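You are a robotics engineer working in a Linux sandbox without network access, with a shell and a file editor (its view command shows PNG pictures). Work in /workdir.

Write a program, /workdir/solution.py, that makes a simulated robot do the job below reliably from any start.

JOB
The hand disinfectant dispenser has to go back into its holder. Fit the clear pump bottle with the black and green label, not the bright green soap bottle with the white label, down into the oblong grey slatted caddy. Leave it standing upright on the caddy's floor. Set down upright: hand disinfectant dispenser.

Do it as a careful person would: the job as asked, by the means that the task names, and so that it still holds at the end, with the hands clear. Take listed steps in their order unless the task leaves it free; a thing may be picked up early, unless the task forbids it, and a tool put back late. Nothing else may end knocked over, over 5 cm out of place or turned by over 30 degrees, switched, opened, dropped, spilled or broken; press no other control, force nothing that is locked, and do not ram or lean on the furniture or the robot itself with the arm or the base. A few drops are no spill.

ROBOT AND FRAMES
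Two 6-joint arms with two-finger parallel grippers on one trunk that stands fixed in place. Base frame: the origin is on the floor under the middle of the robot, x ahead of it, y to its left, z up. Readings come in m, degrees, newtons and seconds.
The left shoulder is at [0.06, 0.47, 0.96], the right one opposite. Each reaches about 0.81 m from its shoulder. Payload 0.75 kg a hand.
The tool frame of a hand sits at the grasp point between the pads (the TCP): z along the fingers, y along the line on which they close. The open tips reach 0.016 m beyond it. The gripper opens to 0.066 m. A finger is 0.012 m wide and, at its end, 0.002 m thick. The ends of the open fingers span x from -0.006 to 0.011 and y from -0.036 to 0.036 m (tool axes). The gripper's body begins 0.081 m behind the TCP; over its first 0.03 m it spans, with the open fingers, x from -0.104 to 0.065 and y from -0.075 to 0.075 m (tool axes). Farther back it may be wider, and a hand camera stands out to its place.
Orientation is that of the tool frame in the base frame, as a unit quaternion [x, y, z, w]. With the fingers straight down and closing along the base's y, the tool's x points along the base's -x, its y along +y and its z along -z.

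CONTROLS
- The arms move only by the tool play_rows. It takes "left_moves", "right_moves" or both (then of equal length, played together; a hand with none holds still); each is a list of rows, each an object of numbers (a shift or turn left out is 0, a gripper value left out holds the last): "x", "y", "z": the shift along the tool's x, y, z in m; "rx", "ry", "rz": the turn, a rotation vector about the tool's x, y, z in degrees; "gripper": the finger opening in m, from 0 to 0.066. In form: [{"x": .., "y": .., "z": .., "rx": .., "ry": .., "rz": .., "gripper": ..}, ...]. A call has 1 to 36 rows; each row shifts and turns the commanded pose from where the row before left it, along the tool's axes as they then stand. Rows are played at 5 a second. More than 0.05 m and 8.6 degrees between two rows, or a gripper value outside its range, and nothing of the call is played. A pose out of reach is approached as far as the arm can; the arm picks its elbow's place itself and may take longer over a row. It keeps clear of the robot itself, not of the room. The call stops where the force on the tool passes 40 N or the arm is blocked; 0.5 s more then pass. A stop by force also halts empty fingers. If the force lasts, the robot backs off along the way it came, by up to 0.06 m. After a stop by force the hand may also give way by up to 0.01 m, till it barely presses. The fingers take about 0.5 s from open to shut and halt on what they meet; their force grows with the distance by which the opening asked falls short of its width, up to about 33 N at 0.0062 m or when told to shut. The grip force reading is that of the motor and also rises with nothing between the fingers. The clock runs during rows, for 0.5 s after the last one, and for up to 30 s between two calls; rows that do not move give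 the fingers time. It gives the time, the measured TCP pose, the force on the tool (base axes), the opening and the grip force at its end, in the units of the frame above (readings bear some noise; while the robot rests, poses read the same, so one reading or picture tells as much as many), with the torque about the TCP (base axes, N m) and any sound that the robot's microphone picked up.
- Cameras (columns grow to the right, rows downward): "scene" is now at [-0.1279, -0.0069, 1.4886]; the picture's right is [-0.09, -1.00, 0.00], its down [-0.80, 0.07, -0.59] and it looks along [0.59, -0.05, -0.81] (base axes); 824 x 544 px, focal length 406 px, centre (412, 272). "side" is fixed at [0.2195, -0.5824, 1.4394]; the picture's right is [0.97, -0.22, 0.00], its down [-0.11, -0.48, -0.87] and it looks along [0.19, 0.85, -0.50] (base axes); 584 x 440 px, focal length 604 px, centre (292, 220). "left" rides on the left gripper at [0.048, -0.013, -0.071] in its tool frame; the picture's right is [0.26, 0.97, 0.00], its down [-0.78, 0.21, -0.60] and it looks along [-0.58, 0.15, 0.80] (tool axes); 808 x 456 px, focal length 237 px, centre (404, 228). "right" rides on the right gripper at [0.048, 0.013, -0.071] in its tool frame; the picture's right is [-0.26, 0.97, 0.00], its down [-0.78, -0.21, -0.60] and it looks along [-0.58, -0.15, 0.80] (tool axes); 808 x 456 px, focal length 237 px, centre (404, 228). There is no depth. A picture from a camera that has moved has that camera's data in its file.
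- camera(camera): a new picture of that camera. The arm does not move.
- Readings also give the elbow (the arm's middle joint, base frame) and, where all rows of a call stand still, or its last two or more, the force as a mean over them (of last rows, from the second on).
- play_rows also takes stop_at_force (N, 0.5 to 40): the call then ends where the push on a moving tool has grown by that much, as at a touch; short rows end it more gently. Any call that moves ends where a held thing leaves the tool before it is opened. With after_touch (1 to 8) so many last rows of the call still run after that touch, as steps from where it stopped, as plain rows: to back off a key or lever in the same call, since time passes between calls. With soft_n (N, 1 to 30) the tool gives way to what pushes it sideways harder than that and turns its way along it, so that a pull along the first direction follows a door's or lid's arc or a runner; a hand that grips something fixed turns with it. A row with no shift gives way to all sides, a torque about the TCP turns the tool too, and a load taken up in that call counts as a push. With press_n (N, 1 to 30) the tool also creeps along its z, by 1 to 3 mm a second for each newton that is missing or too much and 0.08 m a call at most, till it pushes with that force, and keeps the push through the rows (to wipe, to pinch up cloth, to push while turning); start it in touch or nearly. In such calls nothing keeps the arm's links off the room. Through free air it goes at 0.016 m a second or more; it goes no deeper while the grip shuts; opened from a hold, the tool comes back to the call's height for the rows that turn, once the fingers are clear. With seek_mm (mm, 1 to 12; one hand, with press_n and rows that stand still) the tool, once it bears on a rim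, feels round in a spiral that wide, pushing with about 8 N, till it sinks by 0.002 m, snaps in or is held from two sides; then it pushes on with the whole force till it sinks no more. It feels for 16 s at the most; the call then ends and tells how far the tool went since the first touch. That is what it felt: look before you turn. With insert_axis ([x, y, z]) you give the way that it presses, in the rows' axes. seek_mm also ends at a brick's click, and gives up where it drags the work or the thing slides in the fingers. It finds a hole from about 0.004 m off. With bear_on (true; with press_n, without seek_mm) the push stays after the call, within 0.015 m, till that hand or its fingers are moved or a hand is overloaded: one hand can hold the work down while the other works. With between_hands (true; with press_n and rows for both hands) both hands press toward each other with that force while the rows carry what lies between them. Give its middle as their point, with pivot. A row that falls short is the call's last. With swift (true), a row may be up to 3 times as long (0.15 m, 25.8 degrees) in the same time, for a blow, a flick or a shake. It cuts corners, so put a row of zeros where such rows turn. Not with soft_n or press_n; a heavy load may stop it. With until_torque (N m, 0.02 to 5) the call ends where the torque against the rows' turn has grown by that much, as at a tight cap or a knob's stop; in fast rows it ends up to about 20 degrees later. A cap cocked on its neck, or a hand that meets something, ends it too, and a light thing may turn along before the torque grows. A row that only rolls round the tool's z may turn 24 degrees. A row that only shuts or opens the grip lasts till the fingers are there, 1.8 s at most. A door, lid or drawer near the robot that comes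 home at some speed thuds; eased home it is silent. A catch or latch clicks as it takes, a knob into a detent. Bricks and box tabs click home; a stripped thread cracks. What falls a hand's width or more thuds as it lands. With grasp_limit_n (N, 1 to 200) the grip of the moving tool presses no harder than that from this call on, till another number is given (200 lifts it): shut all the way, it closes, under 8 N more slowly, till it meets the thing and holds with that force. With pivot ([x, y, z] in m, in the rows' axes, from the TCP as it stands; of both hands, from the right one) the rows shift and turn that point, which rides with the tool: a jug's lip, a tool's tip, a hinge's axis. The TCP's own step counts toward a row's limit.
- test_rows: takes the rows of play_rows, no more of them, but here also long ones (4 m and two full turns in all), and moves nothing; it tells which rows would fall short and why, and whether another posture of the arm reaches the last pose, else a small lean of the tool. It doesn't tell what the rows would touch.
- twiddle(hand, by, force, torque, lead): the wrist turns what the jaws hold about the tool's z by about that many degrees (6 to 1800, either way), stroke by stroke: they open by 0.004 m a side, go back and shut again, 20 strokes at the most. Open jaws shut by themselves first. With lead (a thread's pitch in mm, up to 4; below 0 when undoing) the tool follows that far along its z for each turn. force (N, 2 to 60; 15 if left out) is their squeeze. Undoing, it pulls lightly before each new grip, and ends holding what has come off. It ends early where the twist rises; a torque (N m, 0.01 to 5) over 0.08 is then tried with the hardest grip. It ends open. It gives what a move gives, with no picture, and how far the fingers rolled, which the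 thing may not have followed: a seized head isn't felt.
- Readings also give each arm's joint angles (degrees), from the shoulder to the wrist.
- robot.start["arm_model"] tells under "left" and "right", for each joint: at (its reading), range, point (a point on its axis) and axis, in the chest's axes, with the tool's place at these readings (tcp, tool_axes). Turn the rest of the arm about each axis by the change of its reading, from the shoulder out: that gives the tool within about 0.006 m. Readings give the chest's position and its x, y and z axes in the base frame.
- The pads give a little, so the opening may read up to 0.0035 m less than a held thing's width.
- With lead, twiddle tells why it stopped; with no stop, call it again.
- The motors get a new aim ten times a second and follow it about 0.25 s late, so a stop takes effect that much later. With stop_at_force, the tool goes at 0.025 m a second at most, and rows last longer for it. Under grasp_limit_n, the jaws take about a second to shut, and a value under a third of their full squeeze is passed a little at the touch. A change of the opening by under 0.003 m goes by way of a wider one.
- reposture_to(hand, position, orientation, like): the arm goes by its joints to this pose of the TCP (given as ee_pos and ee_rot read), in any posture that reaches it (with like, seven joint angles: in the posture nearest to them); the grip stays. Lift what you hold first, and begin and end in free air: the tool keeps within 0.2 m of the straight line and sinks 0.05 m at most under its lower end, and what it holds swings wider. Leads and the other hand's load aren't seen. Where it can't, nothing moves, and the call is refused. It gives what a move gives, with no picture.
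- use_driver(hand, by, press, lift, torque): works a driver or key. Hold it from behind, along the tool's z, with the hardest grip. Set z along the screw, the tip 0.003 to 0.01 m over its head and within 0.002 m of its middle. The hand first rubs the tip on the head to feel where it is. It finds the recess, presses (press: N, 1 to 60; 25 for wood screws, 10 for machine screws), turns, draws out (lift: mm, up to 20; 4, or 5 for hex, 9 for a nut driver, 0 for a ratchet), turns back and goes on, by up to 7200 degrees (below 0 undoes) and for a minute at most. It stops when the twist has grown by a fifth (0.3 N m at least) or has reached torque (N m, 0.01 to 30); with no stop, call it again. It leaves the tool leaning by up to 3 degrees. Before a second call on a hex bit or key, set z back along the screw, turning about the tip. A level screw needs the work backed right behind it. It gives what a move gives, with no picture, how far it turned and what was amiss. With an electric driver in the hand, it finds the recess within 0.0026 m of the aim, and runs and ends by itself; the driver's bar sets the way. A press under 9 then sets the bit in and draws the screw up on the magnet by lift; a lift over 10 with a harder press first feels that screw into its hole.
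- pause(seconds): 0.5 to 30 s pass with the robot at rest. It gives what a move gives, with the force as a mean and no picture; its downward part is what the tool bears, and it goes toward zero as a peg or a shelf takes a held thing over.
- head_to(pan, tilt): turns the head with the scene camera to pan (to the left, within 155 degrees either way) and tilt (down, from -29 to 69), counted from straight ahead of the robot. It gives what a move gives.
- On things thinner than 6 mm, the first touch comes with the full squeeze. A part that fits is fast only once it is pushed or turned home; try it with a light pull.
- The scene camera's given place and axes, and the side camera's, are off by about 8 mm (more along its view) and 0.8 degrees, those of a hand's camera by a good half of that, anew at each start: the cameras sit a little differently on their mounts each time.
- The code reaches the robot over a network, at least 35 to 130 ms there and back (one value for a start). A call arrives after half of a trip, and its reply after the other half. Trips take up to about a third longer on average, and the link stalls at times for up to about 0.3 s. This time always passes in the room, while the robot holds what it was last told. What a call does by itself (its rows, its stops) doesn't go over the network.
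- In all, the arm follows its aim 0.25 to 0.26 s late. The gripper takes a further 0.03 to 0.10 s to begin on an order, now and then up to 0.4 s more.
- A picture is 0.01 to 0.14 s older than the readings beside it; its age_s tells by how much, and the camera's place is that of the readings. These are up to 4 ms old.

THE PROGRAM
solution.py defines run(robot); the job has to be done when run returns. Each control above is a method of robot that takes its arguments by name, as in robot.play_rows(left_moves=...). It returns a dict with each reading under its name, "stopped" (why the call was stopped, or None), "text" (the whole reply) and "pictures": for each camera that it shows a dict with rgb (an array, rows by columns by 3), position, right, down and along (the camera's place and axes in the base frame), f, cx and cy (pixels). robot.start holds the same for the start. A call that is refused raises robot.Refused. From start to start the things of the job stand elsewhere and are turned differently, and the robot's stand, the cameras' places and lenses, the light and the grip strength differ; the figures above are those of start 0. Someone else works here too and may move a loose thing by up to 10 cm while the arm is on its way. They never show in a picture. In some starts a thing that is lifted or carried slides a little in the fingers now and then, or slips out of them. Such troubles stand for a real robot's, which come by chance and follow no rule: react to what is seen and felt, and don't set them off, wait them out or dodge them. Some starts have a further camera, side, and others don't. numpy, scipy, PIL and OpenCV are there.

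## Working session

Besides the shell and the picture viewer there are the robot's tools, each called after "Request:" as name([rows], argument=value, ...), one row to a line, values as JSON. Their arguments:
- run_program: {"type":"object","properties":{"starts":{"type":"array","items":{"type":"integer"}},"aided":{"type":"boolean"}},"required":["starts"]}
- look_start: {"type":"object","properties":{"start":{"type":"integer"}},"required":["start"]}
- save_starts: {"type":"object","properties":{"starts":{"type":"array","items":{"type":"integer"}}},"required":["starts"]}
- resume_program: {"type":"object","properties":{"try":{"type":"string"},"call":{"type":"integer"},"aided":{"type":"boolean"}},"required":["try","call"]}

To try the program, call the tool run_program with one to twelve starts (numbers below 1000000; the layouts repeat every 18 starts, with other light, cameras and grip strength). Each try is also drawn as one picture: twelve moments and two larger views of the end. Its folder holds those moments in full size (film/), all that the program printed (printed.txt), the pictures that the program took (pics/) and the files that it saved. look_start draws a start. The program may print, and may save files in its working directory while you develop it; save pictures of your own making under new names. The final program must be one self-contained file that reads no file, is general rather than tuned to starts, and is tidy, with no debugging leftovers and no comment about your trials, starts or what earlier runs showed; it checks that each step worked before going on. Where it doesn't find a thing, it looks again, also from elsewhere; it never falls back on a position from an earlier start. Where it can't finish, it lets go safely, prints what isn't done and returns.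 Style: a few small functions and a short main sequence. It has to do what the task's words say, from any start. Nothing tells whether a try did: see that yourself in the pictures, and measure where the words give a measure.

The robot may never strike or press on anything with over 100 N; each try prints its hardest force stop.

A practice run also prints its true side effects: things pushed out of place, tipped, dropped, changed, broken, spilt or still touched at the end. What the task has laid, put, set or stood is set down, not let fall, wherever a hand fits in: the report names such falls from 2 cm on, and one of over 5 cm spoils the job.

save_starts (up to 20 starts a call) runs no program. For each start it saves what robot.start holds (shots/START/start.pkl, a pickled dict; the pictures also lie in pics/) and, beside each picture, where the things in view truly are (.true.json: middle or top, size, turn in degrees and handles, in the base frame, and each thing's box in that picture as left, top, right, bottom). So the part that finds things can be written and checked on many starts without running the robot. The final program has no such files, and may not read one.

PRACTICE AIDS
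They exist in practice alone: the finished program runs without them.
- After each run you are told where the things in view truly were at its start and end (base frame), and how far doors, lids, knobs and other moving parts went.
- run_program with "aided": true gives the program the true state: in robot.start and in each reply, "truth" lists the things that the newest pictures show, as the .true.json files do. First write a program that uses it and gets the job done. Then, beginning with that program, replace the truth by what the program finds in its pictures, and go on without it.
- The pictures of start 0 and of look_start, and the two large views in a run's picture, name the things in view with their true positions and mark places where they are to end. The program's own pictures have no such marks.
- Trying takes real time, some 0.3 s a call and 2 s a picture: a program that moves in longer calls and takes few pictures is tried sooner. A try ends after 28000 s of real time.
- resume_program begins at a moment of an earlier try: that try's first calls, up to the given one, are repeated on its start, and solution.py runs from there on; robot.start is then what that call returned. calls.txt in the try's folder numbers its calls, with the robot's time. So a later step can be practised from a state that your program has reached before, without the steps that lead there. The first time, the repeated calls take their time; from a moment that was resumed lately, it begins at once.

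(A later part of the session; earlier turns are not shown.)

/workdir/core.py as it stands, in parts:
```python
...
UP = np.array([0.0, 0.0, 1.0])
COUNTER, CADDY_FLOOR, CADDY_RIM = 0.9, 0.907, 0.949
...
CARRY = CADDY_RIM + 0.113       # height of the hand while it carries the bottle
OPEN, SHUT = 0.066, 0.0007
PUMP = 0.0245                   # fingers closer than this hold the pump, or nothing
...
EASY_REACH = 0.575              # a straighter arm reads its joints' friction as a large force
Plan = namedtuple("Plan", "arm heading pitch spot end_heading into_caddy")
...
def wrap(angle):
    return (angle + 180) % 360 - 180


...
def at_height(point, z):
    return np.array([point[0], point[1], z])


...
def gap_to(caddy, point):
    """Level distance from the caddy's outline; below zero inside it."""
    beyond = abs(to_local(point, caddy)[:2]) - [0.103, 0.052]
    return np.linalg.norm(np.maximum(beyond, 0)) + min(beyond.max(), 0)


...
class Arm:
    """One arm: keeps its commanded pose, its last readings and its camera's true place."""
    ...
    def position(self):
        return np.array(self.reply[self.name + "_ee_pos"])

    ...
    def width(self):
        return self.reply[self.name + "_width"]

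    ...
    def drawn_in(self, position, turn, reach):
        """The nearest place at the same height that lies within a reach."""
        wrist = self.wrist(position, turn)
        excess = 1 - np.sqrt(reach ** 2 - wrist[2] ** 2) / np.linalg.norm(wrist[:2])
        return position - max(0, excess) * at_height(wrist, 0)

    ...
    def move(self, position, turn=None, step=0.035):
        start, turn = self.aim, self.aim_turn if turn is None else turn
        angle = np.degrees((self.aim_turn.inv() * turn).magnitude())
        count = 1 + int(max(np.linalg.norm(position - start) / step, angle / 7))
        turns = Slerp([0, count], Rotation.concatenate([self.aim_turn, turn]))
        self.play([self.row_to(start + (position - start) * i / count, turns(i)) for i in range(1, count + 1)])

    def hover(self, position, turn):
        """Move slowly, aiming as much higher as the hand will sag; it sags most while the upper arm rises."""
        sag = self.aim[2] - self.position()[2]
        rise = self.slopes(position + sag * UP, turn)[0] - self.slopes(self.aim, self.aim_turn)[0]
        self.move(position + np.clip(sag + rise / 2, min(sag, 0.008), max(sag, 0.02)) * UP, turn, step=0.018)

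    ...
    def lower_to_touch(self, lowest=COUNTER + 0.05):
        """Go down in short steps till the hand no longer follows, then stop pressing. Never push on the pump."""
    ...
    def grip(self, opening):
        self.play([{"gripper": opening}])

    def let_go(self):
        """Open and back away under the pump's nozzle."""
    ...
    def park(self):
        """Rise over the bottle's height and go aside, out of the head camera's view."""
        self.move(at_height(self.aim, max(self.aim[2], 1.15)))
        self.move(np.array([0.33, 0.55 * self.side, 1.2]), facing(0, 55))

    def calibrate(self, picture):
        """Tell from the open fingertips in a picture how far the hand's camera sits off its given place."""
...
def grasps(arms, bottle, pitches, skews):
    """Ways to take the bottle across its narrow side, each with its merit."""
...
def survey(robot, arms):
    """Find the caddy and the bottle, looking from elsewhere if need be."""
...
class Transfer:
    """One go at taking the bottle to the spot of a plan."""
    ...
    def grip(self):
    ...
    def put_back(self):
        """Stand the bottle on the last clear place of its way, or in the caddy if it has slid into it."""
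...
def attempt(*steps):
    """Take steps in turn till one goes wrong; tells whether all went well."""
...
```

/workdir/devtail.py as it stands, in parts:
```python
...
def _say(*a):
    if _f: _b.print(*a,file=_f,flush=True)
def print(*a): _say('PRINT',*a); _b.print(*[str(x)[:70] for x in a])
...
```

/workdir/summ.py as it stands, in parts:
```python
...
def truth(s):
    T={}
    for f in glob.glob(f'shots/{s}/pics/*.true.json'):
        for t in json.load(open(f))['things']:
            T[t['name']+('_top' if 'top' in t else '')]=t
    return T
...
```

View /workdir/runs/042_start254/film.png

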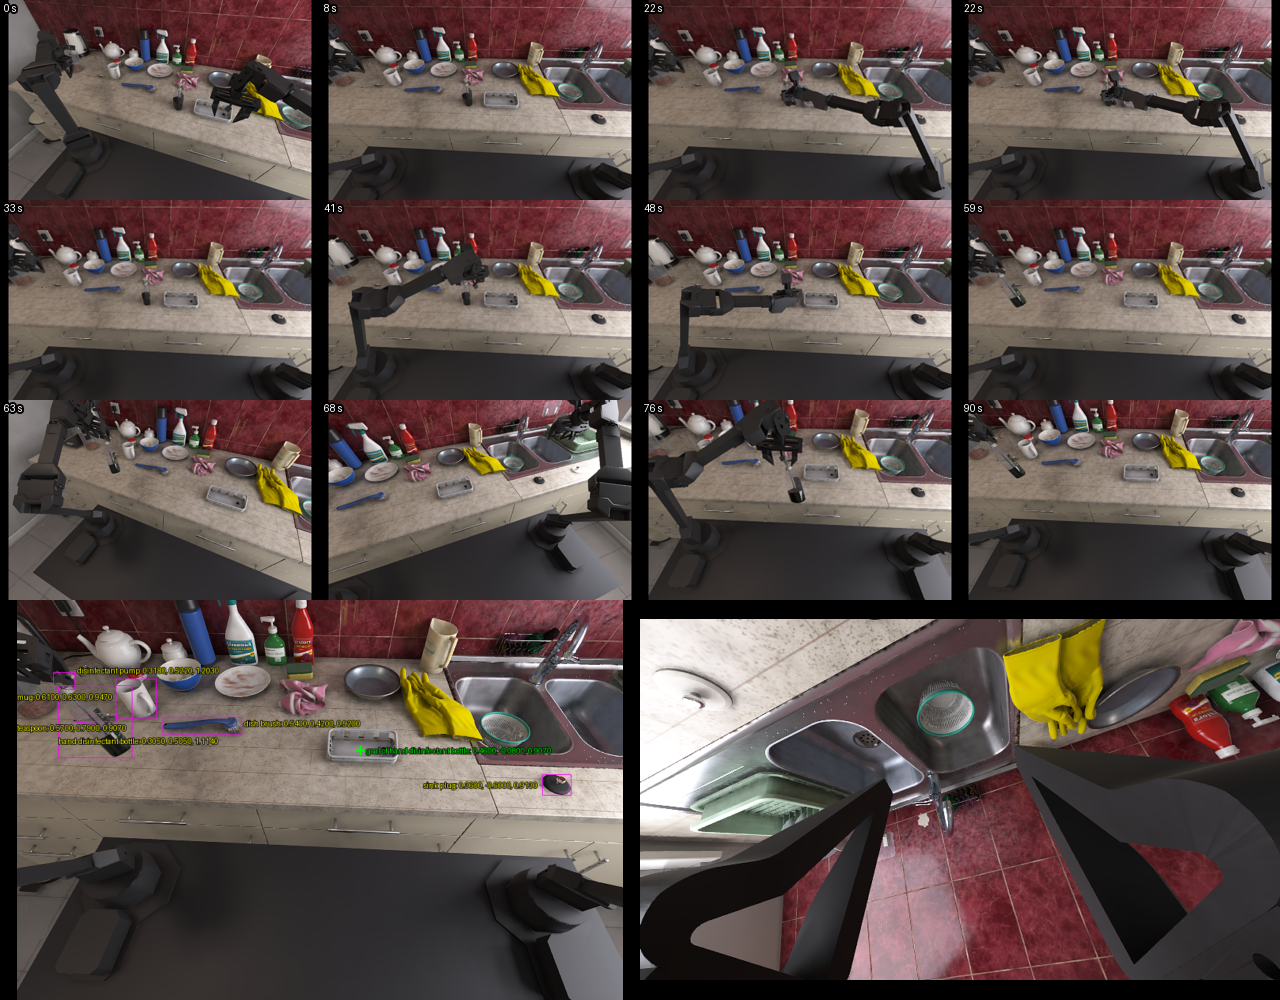

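```bash
cd /workdir && ls runs/042_start254/pics | grep png | tr '\n' ' '; cat runs/042_start254/calls.txt | tr '\n' ';'; cat core.py devtail.py > solution.py
```

```text
000_left.png 000_right.png 000_scene.png 000_side.png 007_scene.png 010_right.png 012_right.png 014_right.png 018_scene.png 029_scene.png 032_left.png 034_left.png 036_left.png 041_scene.png 052_scene.png 054_scene.png 056_scene.png 058_scene.png 060_left.png 066_right.png 1 1.1 s play_rows;2 2.8 s play_rows;3 3.9 s play_rows;4 7.1 s play_rows;5 8.4 s head_to;6 8.5 s camera;7 15.4 s play_rows;8 15.5 s camera;9 17.1 s play_rows;10 17.1 s camera;11 18.2 s play_rows;12 18.3 s camera;13 20.1 s play_rows;14 21.6 s play_rows;15 21.6 s camera;16 24.0 s play_rows;17 24.8 s play_rows;18 25.9 s play_rows;19 26.9 s play_rows;20 28.1 s play_rows;21 29.3 s play_rows;22 33.5 s play_rows;23 34.6 s head_to;24 34.6 s camera;25 40.5 s play_rows;26 40.6 s camera;27 42.3 s play_rows;28 42.4 s camera;29 43.5 s play_rows;30 43.6 s camera;31 45.3 s play_rows;32 46.1 s play_rows;33 47.6 s play_rows;34 47.6 s camera;35 50.4 s play_rows;36 51.2 s play_rows;37 52.4 s play_rows;38 53.4 s play_rows;39 54.5 s play_rows;40 55.7 s play_rows;41 59.1 s play_rows;42 60.2 s head_to;43 60.4 s camera;44 63.2 s head_to;45 63.3 s camera;46 67.7 s head_to;47 67.8 s camera;48 70.5 s head_to;49 70.6 s camera;50 75.5 s play_rows;51 75.6 s camera;52 76.5 s play_rows;53 79.8 s play_rows;54 86.1 s play_rows;55 86.2 s camera;56 87.1 s play_rows;57 90.5 s play_rows;
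```

Request:
run_program(starts=[254], aided=true)

```text
start 254: the program ran to its end; ended at 76 s after 56 calls; force stops 0; side effects: none; picture: runs/043_start254/film.png
truly, at the start (base frame, m): hand disinfectant bottle middle [0.451, 0.117, 0.974], turned 38.0 degrees; sink caddy top [0.46, -0.08, 0.907], turned -90.0 degrees; steel wool tuft middle [0.458, -0.145, 0.915], turned -90.0 degrees; sink caddy middle [0.46, -0.08, 0.926], turned -90.0 degrees; disinfectant pump middle [0.449, 0.109, 1.065], slid to -0.0 (shut 0.0, open 0.009); drip tray middle [0.46, -0.08, 0.908], turned -90.0 degrees; teaspoon middle [0.57, 0.79, 0.907], turned -80.0 degrees; mug middle [0.61, 0.63, 0.947], turned -120.0 degrees; measuring jug middle [0.615, 1.0, 0.972], turned -70.0 degrees; store cupboard drawer middle [0.55, -0.092, 0.777], slid to 0.0 (shut 0.0, open 0.595); tumbler middle [0.71, 0.82, 0.946], turned -90.0 degrees; dish brush middle [0.54, 0.42, 0.92], turned -90.0 degrees; pan cupboard drawer middle [0.55, 0.516, 0.777], slid to 0.0 (shut 0.0, open 0.595)
truly, at the end (base frame, m): hand disinfectant bottle middle [0.466, -0.054, 0.981], turned -83.0 degrees; sink caddy top [0.46, -0.081, 0.907], turned -90.0 degrees; sink plug middle [0.36, -0.6, 0.913], turned -90.0 degrees; dish brush middle [0.54, 0.42, 0.92], turned -90.0 degrees; mug middle [0.61, 0.63, 0.947], turned -120.0 degrees; teaspoon middle [0.57, 0.79, 0.907], turned -80.0 degrees
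truly, parts that move: disinfectant pump slides from 0 (shut) to 9 (open) mm: -0 at the start, -0 to -0 on the way, -0 at the end; store cupboard drawer slides from 0 (shut) to 595 (open) mm: 0 at the start, 0 to 0 on the way, 0 at the end; pan cupboard drawer slides from 0 (shut) to 595 (open) mm: 0 at the start, 0 to 0 on the way, 0 at the end
Trouble: the bottle slid in the fingers
The dispenser stands in the caddy.
```

```bash
cd /workdir && python - <<'E'
import cv2,numpy as np
d='runs/042_start254/'
a=cv2.imread(d+'pics/060_left.png'); b=cv2.imread(d+'pics/036_left.png')
top=np.hstack([a,b])
import glob
F=sorted(glob.glob(d+'film/*.png')); print(F)
c=cv2.imread(d+'pics/029_scene.png')[220:300,340:440]; e=cv2.imread(d+'pics/054_scene.png')[70:210,200:375]; f=cv2.imread(F[10]); print(f.shape); f=f[100:300,280:530]
row=np.hstack([cv2.resize(x,(538,430),interpolation=cv2.INTER_CUBIC) for x in (c,e,f)])
cv2.imwrite('pics/h254.png',np.vstack([top[:,:1614],row]))
E
grep -E "PLAN|carry_to|PRINT|put_back|let_go|grip|true" runs/043_start254/say.txt | cut -c1-130 | head -30
```

```text
['runs/042_start254/film/00_0s.png', 'runs/042_start254/film/01_8s.png', 'runs/042_start254/film/02_22s.png', 'runs/042_start254/film/03_22s.png', 'runs/042_start254/film/04_33s.png', 'runs/042_start254/film/05_41s.png', 'runs/042_start254/film/06_48s.png', 'runs/042_start254/film/07_59s.png', 'runs/042_start254/film/08_63s.png', 'runs/042_start254/film/09_68s.png', 'runs/042_start254/film/10_76s.png', 'runs/042_start254/film/11_90s.png']
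(400, 640, 3)
6   PIC 0 scene survey true [0.451, 0.117, 0.974] 38.0 0 caddy [0.46, -0.08] -90.0
PLAN right 36.37 30.0 [ 0.467 -0.076  0.907] 90.678 1.0
8   PIC 1 right sight_from_hand true [0.451, 0.117, 0.974] 38.0 0 caddy [0.46, -0.08] -90.0
10   PIC 2 right sight_from_hand true [0.451, 0.117, 0.974] 38.0 0 caddy [0.46, -0.08] -90.0
12   PIC 3 right sight_from_hand true [0.451, 0.117, 0.974] 38.0 0 caddy [0.46, -0.08] -90.0
14 21.6s r grip [0.462 0.114 0.984] err [-1.  0.  3.] F [ -6. -11.   3.] w 0.0475
15   PIC 4 scene grip true [0.452, 0.117, 0.974] 37.0 0 caddy [0.46, -0.08] -90.0
16 24.6s r carry_to [0.461 0.111 1.057] err [  1.   3. -25.] F [ 2.  5. -0.] w 0.0221
PRINT Trouble: the bottle slid in the fingers
17 25.4s r put_back [0.461 0.111 1.059] err [  1.   3. -25.] F [-3. -4. -8.] w 0.0236
18 26.6s r grip [0.461 0.111 1.061] err [  1.   3. -23.] F [10. 19.  1.] w 0.0655
19 27.6s r let_go [0.436 0.088 1.062] err [  3.   3. -18.] F [13. 23.  3.] w 0.0655
20 28.8s r let_go [0.398 0.056 1.062] err [  3.   2. -15.] F [ 9. 19.  2.] w 0.0655
24   PIC 5 scene survey true [0.449, 0.131, 0.974] 17.0 0 caddy [0.46, -0.08] -90.0
PLAN left 15.909 30.0 [ 0.466 -0.063  0.907] -84.302 1.0
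26   PIC 6 left sight_from_hand true [0.449, 0.131, 0.974] 17.0 0 caddy [0.46, -0.08] -90.0
28   PIC 7 left sight_from_hand true [0.449, 0.131, 0.974] 17.0 0 caddy [0.46, -0.08] -90.0
30   PIC 8 left sight_from_hand true [0.449, 0.131, 0.974] 17.0 0 caddy [0.46, -0.08] -90.0
32 48.1s l grip [0.448 0.135 0.978] err [-0.  1. -3.] F [-3. -0.  6.] w 0.0472
33   PIC 9 scene grip true [0.45, 0.131, 0.974] 17.0 0 caddy [0.46, -0.08] -90.0
34 50.4s l carry_to [0.449 0.132 1.052] err [  1.  -2. -30.] F [  2.  -0. -11.] w 0.0472
35 51.8s l carry_to [0.452 0.082 1.066] err [  1.  -5. -27.] F [ 10. -19.   0.] w 0.0472
36 53.2s l carry_to [0.454 0.04  1.059] err [  0.  -2. -30.] F [ 0. -2. -6.] w 0.0472
37 54.6s l carry_to [ 0.454 -0.003  1.055] err [ -2.   2. -15.] F [-14.  12.  -6.] w 0.0472
38 56.0s l carry_to [ 0.458 -0.051  1.053] err [ -2.   1. -17.] F [-19.  16.  -6.] w 0.0472
39   PIC 10 scene locate_foot true [0.457, -0.053, 1.038] -82.0 5 caddy [0.46, -0.08] -90.0
40 57.3s l carry_to [ 0.464 -0.051  1.052] err [ -1.   1. -18.] F [-20.  17.  -6.] w 0.0472
41   PIC 11 scene locate_foot true [0.463, -0.053, 1.037] -83.0 5 caddy [0.46, -0.08] -90.0
49 67.1s l grip [ 0.467 -0.051  0.996] err [2. 0. 2.] F [-7.  5. -2.] w 0.0661
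50 68.3s l let_go [ 0.464 -0.018  0.993] err [  2.  -2. -33.] F [ 17. -16.  -1.] w 0.0661
```

View /workdir/pics/h254.png

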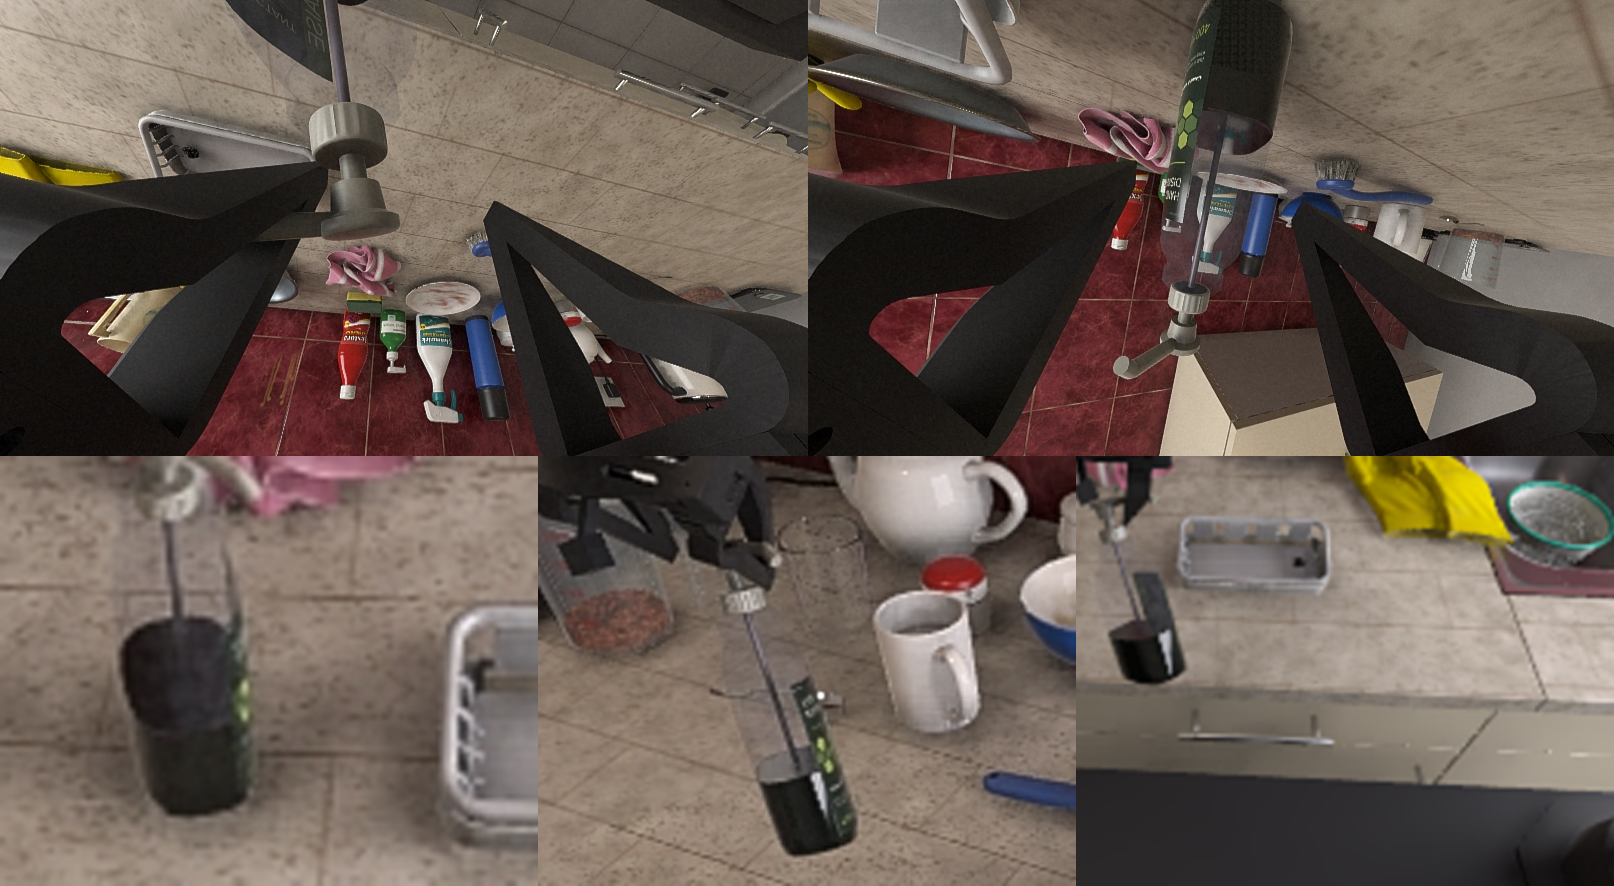

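```bash
cd /workdir && cat inject.py t30.py sl.sh; cat > solution.py <<'E'
def run(robot):
    s=robot.start
    print(s['left_ee_pos'],s['left_ee_rot'],s['left_width'],s['left_force'])
    for c in ('left','scene'):
        r=robot.camera(camera=c)
        t=r['truth']
        for t in (t if isinstance(t,list) else t['things']):
            if 'disinf' in t['name']: print(t['name'],t['centre'],t.get('yaw'),t.get('tilt'),t.get('size'))
E
```

```text
_play=Arm.play; _st={'n':0,'left':1}
_rng=None
def _play2(s,rows):
    global _rng
    if _rng is None: _rng=np.random.default_rng(int(abs(s.robot.start['left_ee_pos'][0])*1e5)+SEED); _st['gap']=_rng.uniform(*GAPS)
    fr={f.function:f for f in _inspect.stack(0)}
    if 'carry_to' in fr and _st['left']:
        t=fr['carry_to'].frame.f_locals['self']; a,b=s.position()+t.to_foot,s.aim+t.to_foot
        for i in range(len(rows)):
            g=gap_to(t.caddy,a+(b-a)*(i+1)/len(rows))
            if g<_st['gap'] and len(t.way)>2:
                rows=rows+[{}]*(i==len(rows)-1); rows[i]=dict(rows[i],gripper=s.width()+.006); rows[i+1]=dict(rows[i+1],gripper=0); _st['left']-=1
                print('INJECT gap %.3f'%g); break
    _play(s,rows)
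Arm.play=_play2
_lg=Arm.let_go
def _lg2(s):
    if s.width()<.044: s.robot.camera(camera='scene'); s.robot.camera(camera=s.name)
    _lg(s)
Arm.let_go=_lg2
SEED=2; GAPS=(-.05,.04)
import pickle,glob,numpy as np,sys
np.set_printoptions(suppress=True,linewidth=200,precision=3)
n=0;g=0
for d in sorted(glob.glob('runs/%s*'%(sys.argv[1] if len(sys.argv)>1 else ''))):
    try: M=pickle.load(open(d+'/moves.pkl','rb'))
    except Exception: continue
    if not M or len(M[0])<9: continue
    n+=1; i0=0; z0=0
    for i in range(1,len(M)):
        if M[i-1][8]>.062 and .04<M[i][8]<.06: z0=M[i][4][2]; g+=1; i0=i
        if M[i-1][8]-M[i][8]>.0012 and .04<M[i-1][8]<.06:
            j=i
            while j+1<len(M) and M[j+1][8]<.06: j+=1
            print(d[5:],M[i][0][0],M[i][1][:6],'#%d'%(i-i0),'z0 %.3f z %.3f->%.3f'%(z0,M[i-1][4][2],M[i][4][2]),'w %.1f->%.1f'%(M[i-1][8]*1e3,M[i][8]*1e3),'end z %.3f w %.1f'%(M[j][4][2],M[j][8]*1e3))
print(n,g)
cut -c1-140 runs/$1/say.txt | sed 's/  */ /g; s/F \[[^]]*\]//' | grep -vE "park|^ caddy" | grep -m1 -B2 -A${2:-12} "INJECT"
```

Request:
resume_program(try="042_start254", call=36, aided=true)

```text
start 254: the program ran to its end; ended at 51 s after 2 calls; force stops 0; side effects: hand rub is still touched; picture: runs/044_start254/film.png
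truly, at the start (base frame, m): hand disinfectant bottle middle [0.451, 0.117, 0.974], turned 38.0 degrees; sink caddy top [0.46, -0.08, 0.907], turned -90.0 degrees; steel wool tuft middle [0.458, -0.145, 0.915], turned -90.0 degrees; sink caddy middle [0.46, -0.08, 0.926], turned -90.0 degrees; disinfectant pump middle [0.449, 0.109, 1.065], slid to -0.0 (shut 0.0, open 0.009); drip tray middle [0.46, -0.08, 0.908], turned -90.0 degrees; teaspoon middle [0.57, 0.79, 0.907], turned -80.0 degrees; mug middle [0.61, 0.63, 0.947], turned -120.0 degrees; measuring jug middle [0.615, 1.0, 0.972], turned -70.0 degrees; store cupboard drawer middle [0.55, -0.092, 0.777], slid to 0.0 (shut 0.0, open 0.595); tumbler middle [0.71, 0.82, 0.946], turned -90.0 degrees; dish brush middle [0.54, 0.42, 0.92], turned -90.0 degrees; pan cupboard drawer middle [0.55, 0.516, 0.777], slid to 0.0 (shut 0.0, open 0.595)
truly, at the end (base frame, m): hand disinfectant bottle middle [0.446, 0.117, 0.981], turned 14.0 degrees; sink caddy top [0.46, -0.08, 0.907], turned -90.0 degrees; disinfectant pump middle [0.452, 0.114, 1.072], slid to -0.0 (shut 0.0, open 0.009); sink caddy middle [0.46, -0.08, 0.926], turned -90.0 degrees; drip tray middle [0.46, -0.08, 0.908], turned -90.0 degrees; dish cloth middle [0.711, 0.119, 0.914], its own corners [[0.672, 0.15, 0.901], [0.628, 0.075, 0.902], [0.794, 0.048, 0.901], [0.803, 0.218, 0.904]], 29% lying open; steel wool tuft middle [0.458, -0.145, 0.915], turned -90.0 degrees; sink plug middle [0.36, -0.6, 0.913], turned -90.0 degrees; dish brush middle [0.54, 0.42, 0.92], turned -90.0 degrees; store cupboard drawer middle [0.55, -0.092, 0.777], slid to 0.0 (shut 0.0, open 0.595); side plate middle [0.785, 0.34, 0.91], turned -90.0 degrees; sponge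 middle [0.86, 0.14, 0.916]; aluminium plate middle [0.786, -0.126, 0.919], turned -90.0 degrees
truly, parts that move: disinfectant pump slides from 0 (shut) to 9 (open) mm: -0 at the start, -0 to -0 on the way, -0 at the end; store cupboard drawer slides from 0 (shut) to 595 (open) mm: 0 at the start, 0 to 0 on the way, 0 at the end; pan cupboard drawer slides from 0 (shut) to 595 (open) mm: 0 at the start, 0 to 0 on the way, 0 at the end
[0.4572, 0.1234, 1.0532] [-0.131, 0.857, 0.113, 0.486] 0.0203 [0.9, 0.4, -11.0]
hand disinfectant bottle [0.446, 0.117, 0.98] 14.0 8 [0.071, 0.048, 0.148]
disinfectant pump [0.452, 0.114, 1.072] None None None
hand disinfectant bottle [0.446, 0.117, 0.981] 14.0 8 [0.071, 0.048, 0.148]
disinfectant pump [0.452, 0.114, 1.072] None None None
```

```bash
cd /workdir && cp core.py solution.py; ls runs/044_start254/pics; python t30.py 0 | grep -vE "^0(0[0-9])" | tail -50
```

```text
046_left.json
046_left.png
047_scene.json
047_scene.png
012_start43 l carry_ #1 z0 0.984 z 0.984->1.065 w 47.6->33.3 end z 1.036 w 33.3
012_start47 r carry_ #1 z0 0.982 z 0.982->1.058 w 47.5->38.5 end z 1.058 w 22.1
012_start47 r carry_ #1 z0 0.982 z 0.982->1.060 w 47.3->22.0 end z 1.057 w 22.0
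014_start208 l carry_ #1 z0 0.983 z 0.983->1.067 w 47.3->0.0 end z 1.195 w 0.0
019_start202 l _run #1 z0 1.001 z 1.001->1.026 w 50.0->44.1 end z 1.000 w 44.1
022_start202 l _run #2 z0 0.981 z 1.029->1.030 w 49.0->30.4 end z 1.033 w 31.1
022_start205 l _run #2 z0 0.977 z 1.000->1.023 w 47.3->44.8 end z 1.019 w 44.8
024_start202 l _run #1 z0 0.990 z 0.990->1.028 w 47.3->40.9 end z 0.995 w 40.3
025_start202 l _run #1 z0 0.983 z 0.983->1.021 w 47.3->43.7 end z 1.012 w 26.9
025_start202 l _run #2 z0 0.983 z 1.021->1.033 w 43.7->26.2 end z 1.012 w 26.9
026_start215 l carry_ #1 z0 0.977 z 0.977->1.063 w 47.3->22.0 end z 1.055 w 22.2
026_start218 r carry_ #1 z0 0.984 z 0.984->1.054 w 47.9->9.1 end z 1.196 w 1.5
026_start219 l lower_ #8 z0 0.978 z 0.980->0.977 w 52.0->49.7 end z 0.977 w 49.7
026_start221 l carry_ #1 z0 0.983 z 0.983->1.073 w 47.3->45.1 end z 1.067 w 22.3
026_start221 l carry_ #2 z0 0.983 z 1.073->1.072 w 45.1->22.3 end z 1.067 w 22.3
026_start221 l carry_ #4 z0 0.983 z 1.062->1.068 w 47.5->22.3 end z 1.063 w 22.3
027_start212 l _play2 #6 z0 0.987 z 1.061->1.065 w 46.6->14.9 end z 1.077 w 14.7
027_start213 l _play2 #1 z0 0.984 z 0.984->1.063 w 47.0->0.0 end z 1.063 w 0.0
027_start213 l _play2 #4 z0 0.984 z 1.063->1.069 w 47.0->14.3 end z 1.069 w 14.3
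027_start213 l _play2 #1 z0 0.984 z 0.984->1.062 w 47.3->19.0 end z 1.066 w 19.0
027_start214 l _play2 #4 z0 0.983 z 1.062->1.068 w 47.3->26.6 end z 1.035 w 26.6
027_start215 r _play2 #5 z0 0.982 z 1.067->1.072 w 47.0->16.5 end z 1.082 w 16.5
027_start215 r _play2 #1 z0 0.989 z 0.989->1.065 w 47.3->22.0 end z 1.077 w 19.0
027_start215 r _play2 #1 z0 0.990 z 0.990->1.064 w 47.3->45.5 end z 1.015 w 45.2
027_start216 l _play2 #4 z0 0.988 z 1.062->1.067 w 46.8->1.2 end z 1.068 w 1.2
027_start217 r _play2 #5 z0 0.981 z 1.066->1.063 w 47.3->33.6 end z 1.056 w 33.6
027_start218 r _play2 #4 z0 0.984 z 1.065->1.070 w 47.7->0.0 end z 1.070 w 0.0
027_start220 l _play2 #5 z0 0.981 z 1.063->1.069 w 47.1->30.0 end z 1.044 w 30.0
029_start208 l carry_ #4 z0 0.983 z 1.062->1.068 w 47.3->28.0 end z 1.032 w 28.0
029_start208 l carry_ #1 z0 0.983 z 0.983->1.062 w 47.3->33.6 end z 1.037 w 33.6
029_start218 r carry_ #4 z0 0.983 z 1.066->1.070 w 46.8->0.0 end z 1.070 w 0.0
029_start22 l carry_ #6 z0 0.982 z 1.062->1.067 w 46.1->22.1 end z 1.070 w 22.1
029_start221 l carry_ #6 z0 0.985 z 1.062->1.064 w 47.3->0.0 end z 1.064 w 0.0
029_start30 r carry_ #7 z0 0.981 z 1.064->1.065 w 45.1->16.1 end z 1.071 w 15.8
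029_start34 l carry_ #4 z0 0.982 z 1.063->1.066 w 47.2->33.0 end z 1.040 w 32.8
029_start43 l carry_ #6 z0 0.984 z 1.062->1.070 w 47.3->29.9 end z 1.044 w 29.9
029_start47 r carry_ #6 z0 0.982 z 1.064->1.064 w 47.0->32.5 end z 1.050 w 32.5
031_start213 l carry_ #1 z0 0.983 z 0.983->1.063 w 47.3->19.5 end z 1.065 w 19.5
031_start213 l carry_ #1 z0 0.983 z 0.983->1.060 w 47.3->43.0 end z 1.019 w 42.8
032_start229 r carry_ #1 z0 0.982 z 0.982->1.059 w 48.1->40.3 end z 1.026 w 40.0
032_start230 l carry_ #1 z0 0.985 z 0.985->1.074 w 46.2->43.1 end z 1.018 w 43.1
032_start232 l carry_ #1 z0 0.976 z 0.976->1.058 w 47.4->2.1 end z 1.058 w 2.1
033_start227 r carry_ #1 z0 0.983 z 0.983->1.059 w 47.4->39.9 end z 1.032 w 39.6
033_start227 r lower_ #16 z0 0.983 z 1.006->0.993 w 51.0->49.5 end z 0.974 w 49.5
033_start233 l carry_ #1 z0 0.985 z 0.985->1.068 w 47.3->45.0 end z 1.009 w 45.0
038_start221 l carry_ #1 z0 0.978 z 0.978->1.056 w 45.6->6.0 end z 1.057 w 7.2
041_start219 l lower_ #7 z0 0.977 z 0.996->0.984 w 52.5->48.6 end z 0.978 w 48.6
041_start228 r carry_ #2 z0 0.982 z 1.047->1.075 w 47.4->21.9 end z 1.075 w 21.9
043_start254 r carry_ #1 z0 0.984 z 0.984->1.057 w 47.5->22.1 end z 1.059 w 23.6
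128 211
```

```bash
cd /workdir && cat > hook.py <<'E'


def _variant(arm,v):
    if v=='A':
        arm.grip(OPEN); arm.move(arm.aim-(arm.position()[2]-1.02)*UP,step=0.01)
    if v=='B':
        arm.grip(0.036); arm.lower_to_touch(1.04)
        arm.grip(OPEN); arm.lower_to_touch(1.028)
    if v=='C':
        arm.grip(0.027); arm.lower_to_touch(1.04)
        arm.grip(OPEN); arm.lower_to_touch(1.028)
def _run(robot):
    arms=[Arm(robot,n) for n in('left','right')]
    rng=np.random.default_rng(int(abs(robot.start['left_ee_pos'][0])*1e4))
    for arm in arms: arm.calibrate(robot.start['pictures'][arm.name]); arm.park()
    view,bottle,caddy=survey(robot,arms)
    def tr(c):
        robot.truth.pop('hand disinfectant bottle',None)
        for c in (c,'scene'):
            robot.camera(camera=c); b=robot.truth.get('hand disinfectant bottle')
            if b: return np.r_[b['centre'],b['yaw'],b['tilt']]
        return np.full(5,99.)
    for k in range(7):
        ways=[w for w in grasps(arms,bottle,(35,30),(0,)) if w[0]>.3]
        if not ways or gap_to(caddy,bottle)<.04: return
        back=[w for w in ways if abs(wrap(w[2]-bottle[3]))<90]
        ways=back if back and rng.random()<.7 else ways
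        _,arm,h,p=ways[rng.integers(len(ways))]
        T=Transfer(robot,Plan(arm,h,p,bottle[:3],h,False),bottle,caddy)
        if not attempt(T.approach,T.grip): return
        top=arm.drawn_in(at_height(arm.aim,CARRY+rng.uniform(-.005,.012)),arm.aim_turn,EASY_REACH); T.way.append((top,arm.aim_turn))
        play=arm.play; w=arm.width()
        def slip(rows):
            n=len(rows); i=n-1-int(rng.integers(0,2))
            rows[0]['gripper']=w+.006; rows[i]['gripper']=0; play(rows+[{}]*2)
        arm.play=slip; arm.hover(top,arm.aim_turn); del arm.play
        if arm.width()>SHUT: T.put_back()
        w,z=arm.width(),arm.position()[2]; a=tr(arm.name)
        if SHUT<w<PUMP: _variant(arm,VARIANT)
        z2=arm.position()[2]
        arm.let_go(); arm.park(); b=tr('scene')
        _say('TRIAL',VARIANT,arm.name[0],'back' if abs(wrap(h-bottle[3]))<90 else 'fore',p,'call',robot.n,'w %.1f z %.3f>%.3f up %.0f tilt %.0f'%(w*1e3,z,z2,(a[2]-.974)*1e3,a[4]),
             '-> moved %.0f up %.0f tilt %.0f'%(np.linalg.norm((b-a)[:2])*1e3,(b[2]-.974)*1e3,b[4]),'OK' if b[4]<3 and b[2]<.976 else 'BAD')
        if b[4]>3 or b[2]>.976: return
        bottle=np.r_[b[:2],COUNTER,b[3],0,0]
VARIANT='0'
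E
cat core.py devtail.py hook.py > solution.py
```

```text
(no output)
```

Request:
run_program(starts=[254,241,238,246], aided=true)

```text
start 254: the program ran to its end; ended at 92 s after 72 calls; force stops 0; side effects: hand rub pump is still touched; picture: runs/045_start254/film.png
truly, at the start (base frame, m): hand disinfectant bottle middle [0.451, 0.117, 0.974], turned 38.0 degrees; sink caddy top [0.46, -0.08, 0.907], turned -90.0 degrees; steel wool tuft middle [0.458, -0.145, 0.915], turned -90.0 degrees; sink caddy middle [0.46, -0.08, 0.926], turned -90.0 degrees; disinfectant pump middle [0.449, 0.109, 1.065], slid to -0.0 (shut 0.0, open 0.009); drip tray middle [0.46, -0.08, 0.908], turned -90.0 degrees; teaspoon middle [0.57, 0.79, 0.907], turned -80.0 degrees; mug middle [0.61, 0.63, 0.947], turned -120.0 degrees; measuring jug middle [0.615, 1.0, 0.972], turned -70.0 degrees; store cupboard drawer middle [0.55, -0.092, 0.777], slid to 0.0 (shut 0.0, open 0.595); tumbler middle [0.71, 0.82, 0.946], turned -90.0 degrees; dish brush middle [0.54, 0.42, 0.92], turned -90.0 degrees; pan cupboard drawer middle [0.55, 0.516, 0.777], slid to 0.0 (shut 0.0, open 0.595)
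truly, at the end (base frame, m): hand disinfectant bottle middle [0.313, 0.513, 1.111], turned 50.0 degrees; sink caddy top [0.464, -0.091, 0.907], turned -91.0 degrees; disinfectant pump middle [0.315, 0.538, 1.199], slid to -0.0 (shut 0.0, open 0.009); sink plug middle [0.36, -0.6, 0.913], turned -90.0 degrees; dish brush middle [0.54, 0.42, 0.92], turned -90.0 degrees; mug middle [0.61, 0.63, 0.947], turned -120.0 degrees; teaspoon middle [0.57, 0.79, 0.907], turned -80.0 degrees
truly, parts that move: disinfectant pump slides from 0 (shut) to 9 (open) mm: -0 at the start, -0 to 0.2 on the way, -0 at the end; store cupboard drawer slides from 0 (shut) to 595 (open) mm: 0 at the start, 0 to 0 on the way, 0 at the end; pan cupboard drawer slides from 0 (shut) to 595 (open) mm: 0 at the start, 0 to 0 on the way, 0 at the end

start 241: the program ran to its end; ended at 33 s after 24 calls; force stops 0; side effects: hand rub pump is still touched; picture: runs/045_start241/film.png
truly, at the start (base frame, m): hand disinfectant bottle middle [0.508, 0.291, 0.974], turned 30.0 degrees; sink caddy top [0.51, -0.03, 0.907], turned -90.0 degrees; disinfectant pump middle [0.504, 0.283, 1.065], slid to -0.0 (shut 0.0, open 0.009); steel wool tuft middle [0.508, -0.094, 0.915], turned -90.0 degrees; sink caddy middle [0.51, -0.03, 0.926], turned -90.0 degrees; drip tray middle [0.51, -0.03, 0.908], turned -90.0 degrees; dish brush middle [0.59, 0.47, 0.92], turned -90.0 degrees
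truly, at the end (base frame, m): hand disinfectant bottle middle [0.31, 0.521, 1.113], turned 49.0 degrees; sink caddy top [0.51, -0.03, 0.907], turned -90.0 degrees; disinfectant pump middle [0.311, 0.546, 1.202], slid to -0.0 (shut 0.0, open 0.009); sink plug middle [0.41, -0.55, 0.913], turned -90.0 degrees; dish brush middle [0.59, 0.47, 0.92], turned -90.0 degrees; sink plug middle [0.41, -0.85, 0.913], turned -90.0 degrees
truly, parts that move: disinfectant pump slides from 0 (shut) to 9 (open) mm: -0 at the start, -0 to -0 on the way, -0 at the end; store cupboard drawer slides from 0 (shut) to 595 (open) mm: 0 at the start, 0 to 0 on the way, 0 at the end; pan cupboard drawer slides from 0 (shut) to 595 (open) mm: 0 at the start, 0 to 0 on the way, 0 at the end

start 238: the program ran to its end; ended at 154 s after 132 calls; force stops 0; side effects: hand rub tipped; hand rub was dropped, not set down; hand disinfectant bottle was let fall 7 cm into its place; picture: runs/045_start238/film.png
truly, at the start (base frame, m): hand disinfectant bottle middle [0.37, 0.233, 0.974], turned -15.0 degrees; sink caddy top [0.46, -0.03, 0.907], turned -90.0 degrees; disinfectant pump middle [0.362, 0.23, 1.065], slid to -0.0 (shut 0.0, open 0.009); steel wool tuft middle [0.458, -0.095, 0.915], turned -90.0 degrees; sink caddy middle [0.46, -0.03, 0.926], turned -90.0 degrees; drip tray middle [0.46, -0.03, 0.908], turned -90.0 degrees; dish brush middle [0.54, 0.47, 0.92], turned -90.0 degrees; store cupboard drawer middle [0.55, -0.042, 0.777], slid to 0.0 (shut 0.0, open 0.595)
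truly, at the end (base frame, m): hand disinfectant bottle middle [0.258, 0.264, 0.924], turned -101.0 degrees; sink caddy top [0.46, -0.03, 0.907], turned -90.0 degrees; sink plug middle [0.36, -0.55, 0.913], turned -90.0 degrees; dish brush middle [0.54, 0.47, 0.92], turned -90.0 degrees; mug middle [0.61, 0.68, 0.947], turned -120.0 degrees; disinfectant pump middle [0.169, 0.289, 0.919], slid to -0.0 (shut 0.0, open 0.009); sink plug middle [0.36, -0.85, 0.913], turned -90.0 degrees
truly, parts that move: disinfectant pump slides from 0 (shut) to 9 (open) mm: -0 at the start, -0 to -0 on the way, -0 at the end; store cupboard drawer slides from 0 (shut) to 595 (open) mm: 0 at the start, 0 to 0 on the way, 0 at the end; pan cupboard drawer slides from 0 (shut) to 595 (open) mm: 0 at the start, 0 to 0 on the way, 0 at the end

start 246: the program ran to its end; ended at 205 s after 164 calls; force stops 0; side effects: none; picture: runs/045_start246/film.png
truly, at the start (base frame, m): hand disinfectant bottle middle [0.431, 0.126, 0.974], turned -127.0 degrees; sink caddy top [0.51, -0.23, 0.907], turned -90.0 degrees; disinfectant pump middle [0.431, 0.135, 1.065], slid to -0.0 (shut 0.0, open 0.009); sink caddy middle [0.51, -0.23, 0.926], turned -90.0 degrees; teaspoon middle [0.62, 0.64, 0.907], turned -80.0 degrees; drip tray middle [0.51, -0.23, 0.908], turned -90.0 degrees; steel wool tuft middle [0.508, -0.294, 0.915], turned -90.0 degrees; measuring jug middle [0.665, 0.85, 0.972], turned -70.0 degrees; mug middle [0.66, 0.48, 0.947], turned -120.0 degrees; tumbler middle [0.76, 0.67, 0.946], turned -90.0 degrees
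truly, at the end (base frame, m): hand disinfectant bottle middle [0.443, 0.26, 0.974], turned -130.0 degrees; sink caddy top [0.51, -0.23, 0.907], turned -90.0 degrees; disinfectant pump middle [0.443, 0.269, 1.065], slid to -0.0 (shut 0.0, open 0.009); sink plug middle [0.41, -0.75, 0.913], turned -90.0 degrees; steel wool tuft middle [0.508, -0.294, 0.915], turned -90.0 degrees; teaspoon middle [0.62, 0.64, 0.907], turned -80.0 degrees; mug middle [0.66, 0.48, 0.947], turned -120.0 degrees
truly, parts that move: disinfectant pump slides from 0 (shut) to 9 (open) mm: -0 at the start, -0 to 3.8 on the way, -0 at the end; pan cupboard drawer slides from 0 (shut) to 595 (open) mm: 0 at the start, 0 to 0 on the way, 0 at the end; store cupboard drawer slides from 0 (shut) to 595 (open) mm: 0 at the start, 0 to 0 on the way, 0 at the end; dial turns from 0 (shut) to 355 (open) degrees: 0 at the start, 0 to 0 on the way, 0 at the end
```

```bash
cd /workdir && cp core.py solution.py; grep TRIAL runs/045*/say.txt | sed 's/runs.045_start//; s/.say.txt:TRIAL//'
```

```text
238 0 l back 35 call 29 w 32.8 z 1.048>1.048 up 0 tilt 2 -> moved 2 up 0 tilt 0 OK
238 0 l back 35 call 52 w 31.9 z 1.044>1.044 up 0 tilt 1 -> moved 1 up 0 tilt 0 OK
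238 0 l back 35 call 70 w 19.4 z 1.074>1.074 up 18 tilt 0 -> moved 1 up 0 tilt 0 OK
238 0 l back 35 call 88 w 22.0 z 1.083>1.083 up 23 tilt 1 -> moved 1 up 0 tilt 0 OK
238 0 l back 35 call 114 w 33.3 z 1.032>1.032 up 0 tilt 0 -> moved 0 up 0 tilt 0 OK
238 0 l back 30 call 132 w 22.0 z 1.081>1.081 up 29 tilt 3 -> moved 107 up -50 tilt 90 BAD
241 0 l back 30 call 24 w 22.2 z 1.069>1.069 up 25 tilt 6 -> moved 302 up 139 tilt 21 BAD
246 0 l back 35 call 30 w 30.5 z 1.040>1.040 up 3 tilt 20 -> moved 21 up 0 tilt 0 OK
246 0 l back 35 call 57 w 46.5 z 1.009>1.009 up 1 tilt 2 -> moved 6 up 0 tilt 0 OK
246 0 l back 30 call 81 w 44.2 z 1.029>1.029 up 1 tilt 3 -> moved 6 up 0 tilt 0 OK
246 0 l back 30 call 103 w 33.3 z 1.046>1.046 up 0 tilt 0 -> moved 0 up 0 tilt 0 OK
246 0 l back 30 call 121 w 5.0 z 1.067>1.067 up 9 tilt 13 -> moved 19 up 0 tilt 0 OK
246 0 l fore 35 call 139 w 22.1 z 1.074>1.074 up 22 tilt 1 -> moved 1 up 0 tilt 0 OK
246 0 l fore 35 call 164 w 40.9 z 1.019>1.019 up 0 tilt 2 -> moved 3 up 0 tilt 0 OK
254 0 r back 35 call 28 w 33.7 z 1.034>1.034 up 3 tilt 9 -> moved 12 up 0 tilt 0 OK
254 0 l back 35 call 52 w 32.0 z 1.040>1.040 up 0 tilt 0 -> moved 0 up 0 tilt 0 OK
254 0 l back 35 call 72 w 22.3 z 1.062>1.062 up 11 tilt 17 -> moved 425 up 137 tilt 22 BAD
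```

```bash
cd /workdir && sed -i "s/for k in range(7)/for k in range(12)/; s/i=n-1-int(rng.integers(0,2))/i=n-1/; s/^VARIANT=.*/VARIANT='B'/" hook.py && cat core.py devtail.py hook.py > solution.py
```

```text
(no output)
```

Request:
run_program(starts=[254,241,238,246], aided=true)

```text
start 254: the program ran to its end; ended at 72 s after 56 calls; force stops 0; side effects: hand rub tipped; something was spilt; picture: runs/046_start254/film.png
truly, at the start (base frame, m): hand disinfectant bottle middle [0.451, 0.117, 0.974], turned 38.0 degrees; sink caddy top [0.46, -0.08, 0.907], turned -90.0 degrees; steel wool tuft middle [0.458, -0.145, 0.915], turned -90.0 degrees; sink caddy middle [0.46, -0.08, 0.926], turned -90.0 degrees; disinfectant pump middle [0.449, 0.109, 1.065], slid to -0.0 (shut 0.0, open 0.009); drip tray middle [0.46, -0.08, 0.908], turned -90.0 degrees; teaspoon middle [0.57, 0.79, 0.907], turned -80.0 degrees; mug middle [0.61, 0.63, 0.947], turned -120.0 degrees; measuring jug middle [0.615, 1.0, 0.972], turned -70.0 degrees; store cupboard drawer middle [0.55, -0.092, 0.777], slid to 0.0 (shut 0.0, open 0.595); tumbler middle [0.71, 0.82, 0.946], turned -90.0 degrees; dish brush middle [0.54, 0.42, 0.92], turned -90.0 degrees; pan cupboard drawer middle [0.55, 0.516, 0.777], slid to 0.0 (shut 0.0, open 0.595)
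truly, at the end (base frame, m): hand disinfectant bottle middle [0.319, 0.055, 0.935], turned 109.0 degrees; sink caddy top [0.46, -0.08, 0.907], turned -90.0 degrees; sink plug middle [0.36, -0.6, 0.913], turned -90.0 degrees; dish brush middle [0.54, 0.42, 0.92], turned -90.0 degrees; mug middle [0.61, 0.63, 0.947], turned -120.0 degrees; teaspoon middle [0.57, 0.79, 0.907], turned -80.0 degrees
truly, parts that move: disinfectant pump slides from 0 (shut) to 9 (open) mm: -0 at the start, -0 to 9 on the way, -0 at the end; store cupboard drawer slides from 0 (shut) to 595 (open) mm: 0 at the start, 0 to 0 on the way, 0 at the end; pan cupboard drawer slides from 0 (shut) to 595 (open) mm: 0 at the start, 0 to 0 on the way, 0 at the end

start 241: the program ran to its end; ended at 349 s after 318 calls; force stops 0; side effects: none; picture: runs/046_start241/film.png
truly, at the start (base frame, m): hand disinfectant bottle middle [0.508, 0.291, 0.974], turned 30.0 degrees; sink caddy top [0.51, -0.03, 0.907], turned -90.0 degrees; disinfectant pump middle [0.504, 0.283, 1.065], slid to -0.0 (shut 0.0, open 0.009); steel wool tuft middle [0.508, -0.094, 0.915], turned -90.0 degrees; sink caddy middle [0.51, -0.03, 0.926], turned -90.0 degrees; drip tray middle [0.51, -0.03, 0.908], turned -90.0 degrees; dish brush middle [0.59, 0.47, 0.92], turned -90.0 degrees
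truly, at the end (base frame, m): hand disinfectant bottle middle [0.49, 0.309, 0.974], turned -81.0 degrees; sink caddy top [0.51, -0.03, 0.907], turned -90.0 degrees; sink plug middle [0.41, -0.55, 0.913], turned -90.0 degrees; disinfectant pump middle [0.484, 0.315, 1.065], slid to -0.0 (shut 0.0, open 0.009); dish brush middle [0.59, 0.47, 0.92], turned -90.0 degrees; sink plug middle [0.41, -0.85, 0.913], turned -90.0 degrees; mug middle [0.66, 0.68, 0.947], turned -120.0 degrees
truly, parts that move: disinfectant pump slides from 0 (shut) to 9 (open) mm: -0 at the start, -0 to 3.5 on the way, -0 at the end; store cupboard drawer slides from 0 (shut) to 595 (open) mm: 0 at the start, 0 to 0 on the way, 0 at the end; pan cupboard drawer slides from 0 (shut) to 595 (open) mm: 0 at the start, 0 to 0 on the way, 0 at the end

start 238: the program ran to its end; ended at 361 s after 320 calls; force stops 0; side effects: something was spilt; picture: runs/046_start238/film.png
truly, at the start (base frame, m): hand disinfectant bottle middle [0.37, 0.233, 0.974], turned -15.0 degrees; sink caddy top [0.46, -0.03, 0.907], turned -90.0 degrees; disinfectant pump middle [0.362, 0.23, 1.065], slid to -0.0 (shut 0.0, open 0.009); steel wool tuft middle [0.458, -0.095, 0.915], turned -90.0 degrees; sink caddy middle [0.46, -0.03, 0.926], turned -90.0 degrees; drip tray middle [0.46, -0.03, 0.908], turned -90.0 degrees; dish brush middle [0.54, 0.47, 0.92], turned -90.0 degrees; store cupboard drawer middle [0.55, -0.042, 0.777], slid to 0.0 (shut 0.0, open 0.595)
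truly, at the end (base frame, m): hand disinfectant bottle middle [0.353, 0.253, 0.974], turned -167.0 degrees; sink caddy top [0.46, -0.03, 0.907], turned -90.0 degrees; sink plug middle [0.36, -0.55, 0.913], turned -90.0 degrees; disinfectant pump middle [0.359, 0.26, 1.065], slid to -0.0 (shut 0.0, open 0.009); dish brush middle [0.54, 0.47, 0.92], turned -90.0 degrees; mug middle [0.61, 0.68, 0.947], turned -120.0 degrees; sink plug middle [0.36, -0.85, 0.913], turned -90.0 degrees
truly, parts that move: disinfectant pump slides from 0 (shut) to 9 (open) mm: -0 at the start, -0 to 9 on the way, -0 at the end; store cupboard drawer slides from 0 (shut) to 595 (open) mm: 0 at the start, 0 to 0 on the way, 0 at the end; pan cupboard drawer slides from 0 (shut) to 595 (open) mm: 0 at the start, 0 to 0 on the way, 0 at the end

start 246: the program ran to its end; ended at 42 s after 31 calls; force stops 0; side effects: hand rub tipped; picture: runs/046_start246/film.png
truly, at the start (base frame, m): hand disinfectant bottle middle [0.431, 0.126, 0.974], turned -127.0 degrees; sink caddy top [0.51, -0.23, 0.907], turned -90.0 degrees; disinfectant pump middle [0.431, 0.135, 1.065], slid to -0.0 (shut 0.0, open 0.009); sink caddy middle [0.51, -0.23, 0.926], turned -90.0 degrees; teaspoon middle [0.62, 0.64, 0.907], turned -80.0 degrees; drip tray middle [0.51, -0.23, 0.908], turned -90.0 degrees; steel wool tuft middle [0.508, -0.294, 0.915], turned -90.0 degrees; measuring jug middle [0.665, 0.85, 0.972], turned -70.0 degrees; mug middle [0.66, 0.48, 0.947], turned -120.0 degrees; tumbler middle [0.76, 0.67, 0.946], turned -90.0 degrees
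truly, at the end (base frame, m): hand disinfectant bottle middle [0.414, 0.328, 0.925], turned -164.0 degrees; sink caddy top [0.51, -0.23, 0.907], turned -90.0 degrees; disinfectant pump middle [0.395, 0.417, 0.923], slid to -0.0 (shut 0.0, open 0.009); sink plug middle [0.41, -0.75, 0.913], turned -90.0 degrees; teaspoon middle [0.62, 0.64, 0.907], turned -80.0 degrees; mug middle [0.66, 0.48, 0.947], turned -120.0 degrees; steel wool tuft middle [0.508, -0.294, 0.915], turned -90.0 degrees
truly, parts that move: disinfectant pump slides from 0 (shut) to 9 (open) mm: -0 at the start, -0 to 9 on the way, -0 at the end; pan cupboard drawer slides from 0 (shut) to 595 (open) mm: 0 at the start, 0 to 0 on the way, 0 at the end; store cupboard drawer slides from 0 (shut) to 595 (open) mm: 0 at the start, 0 to 0 on the way, 0 at the end
```

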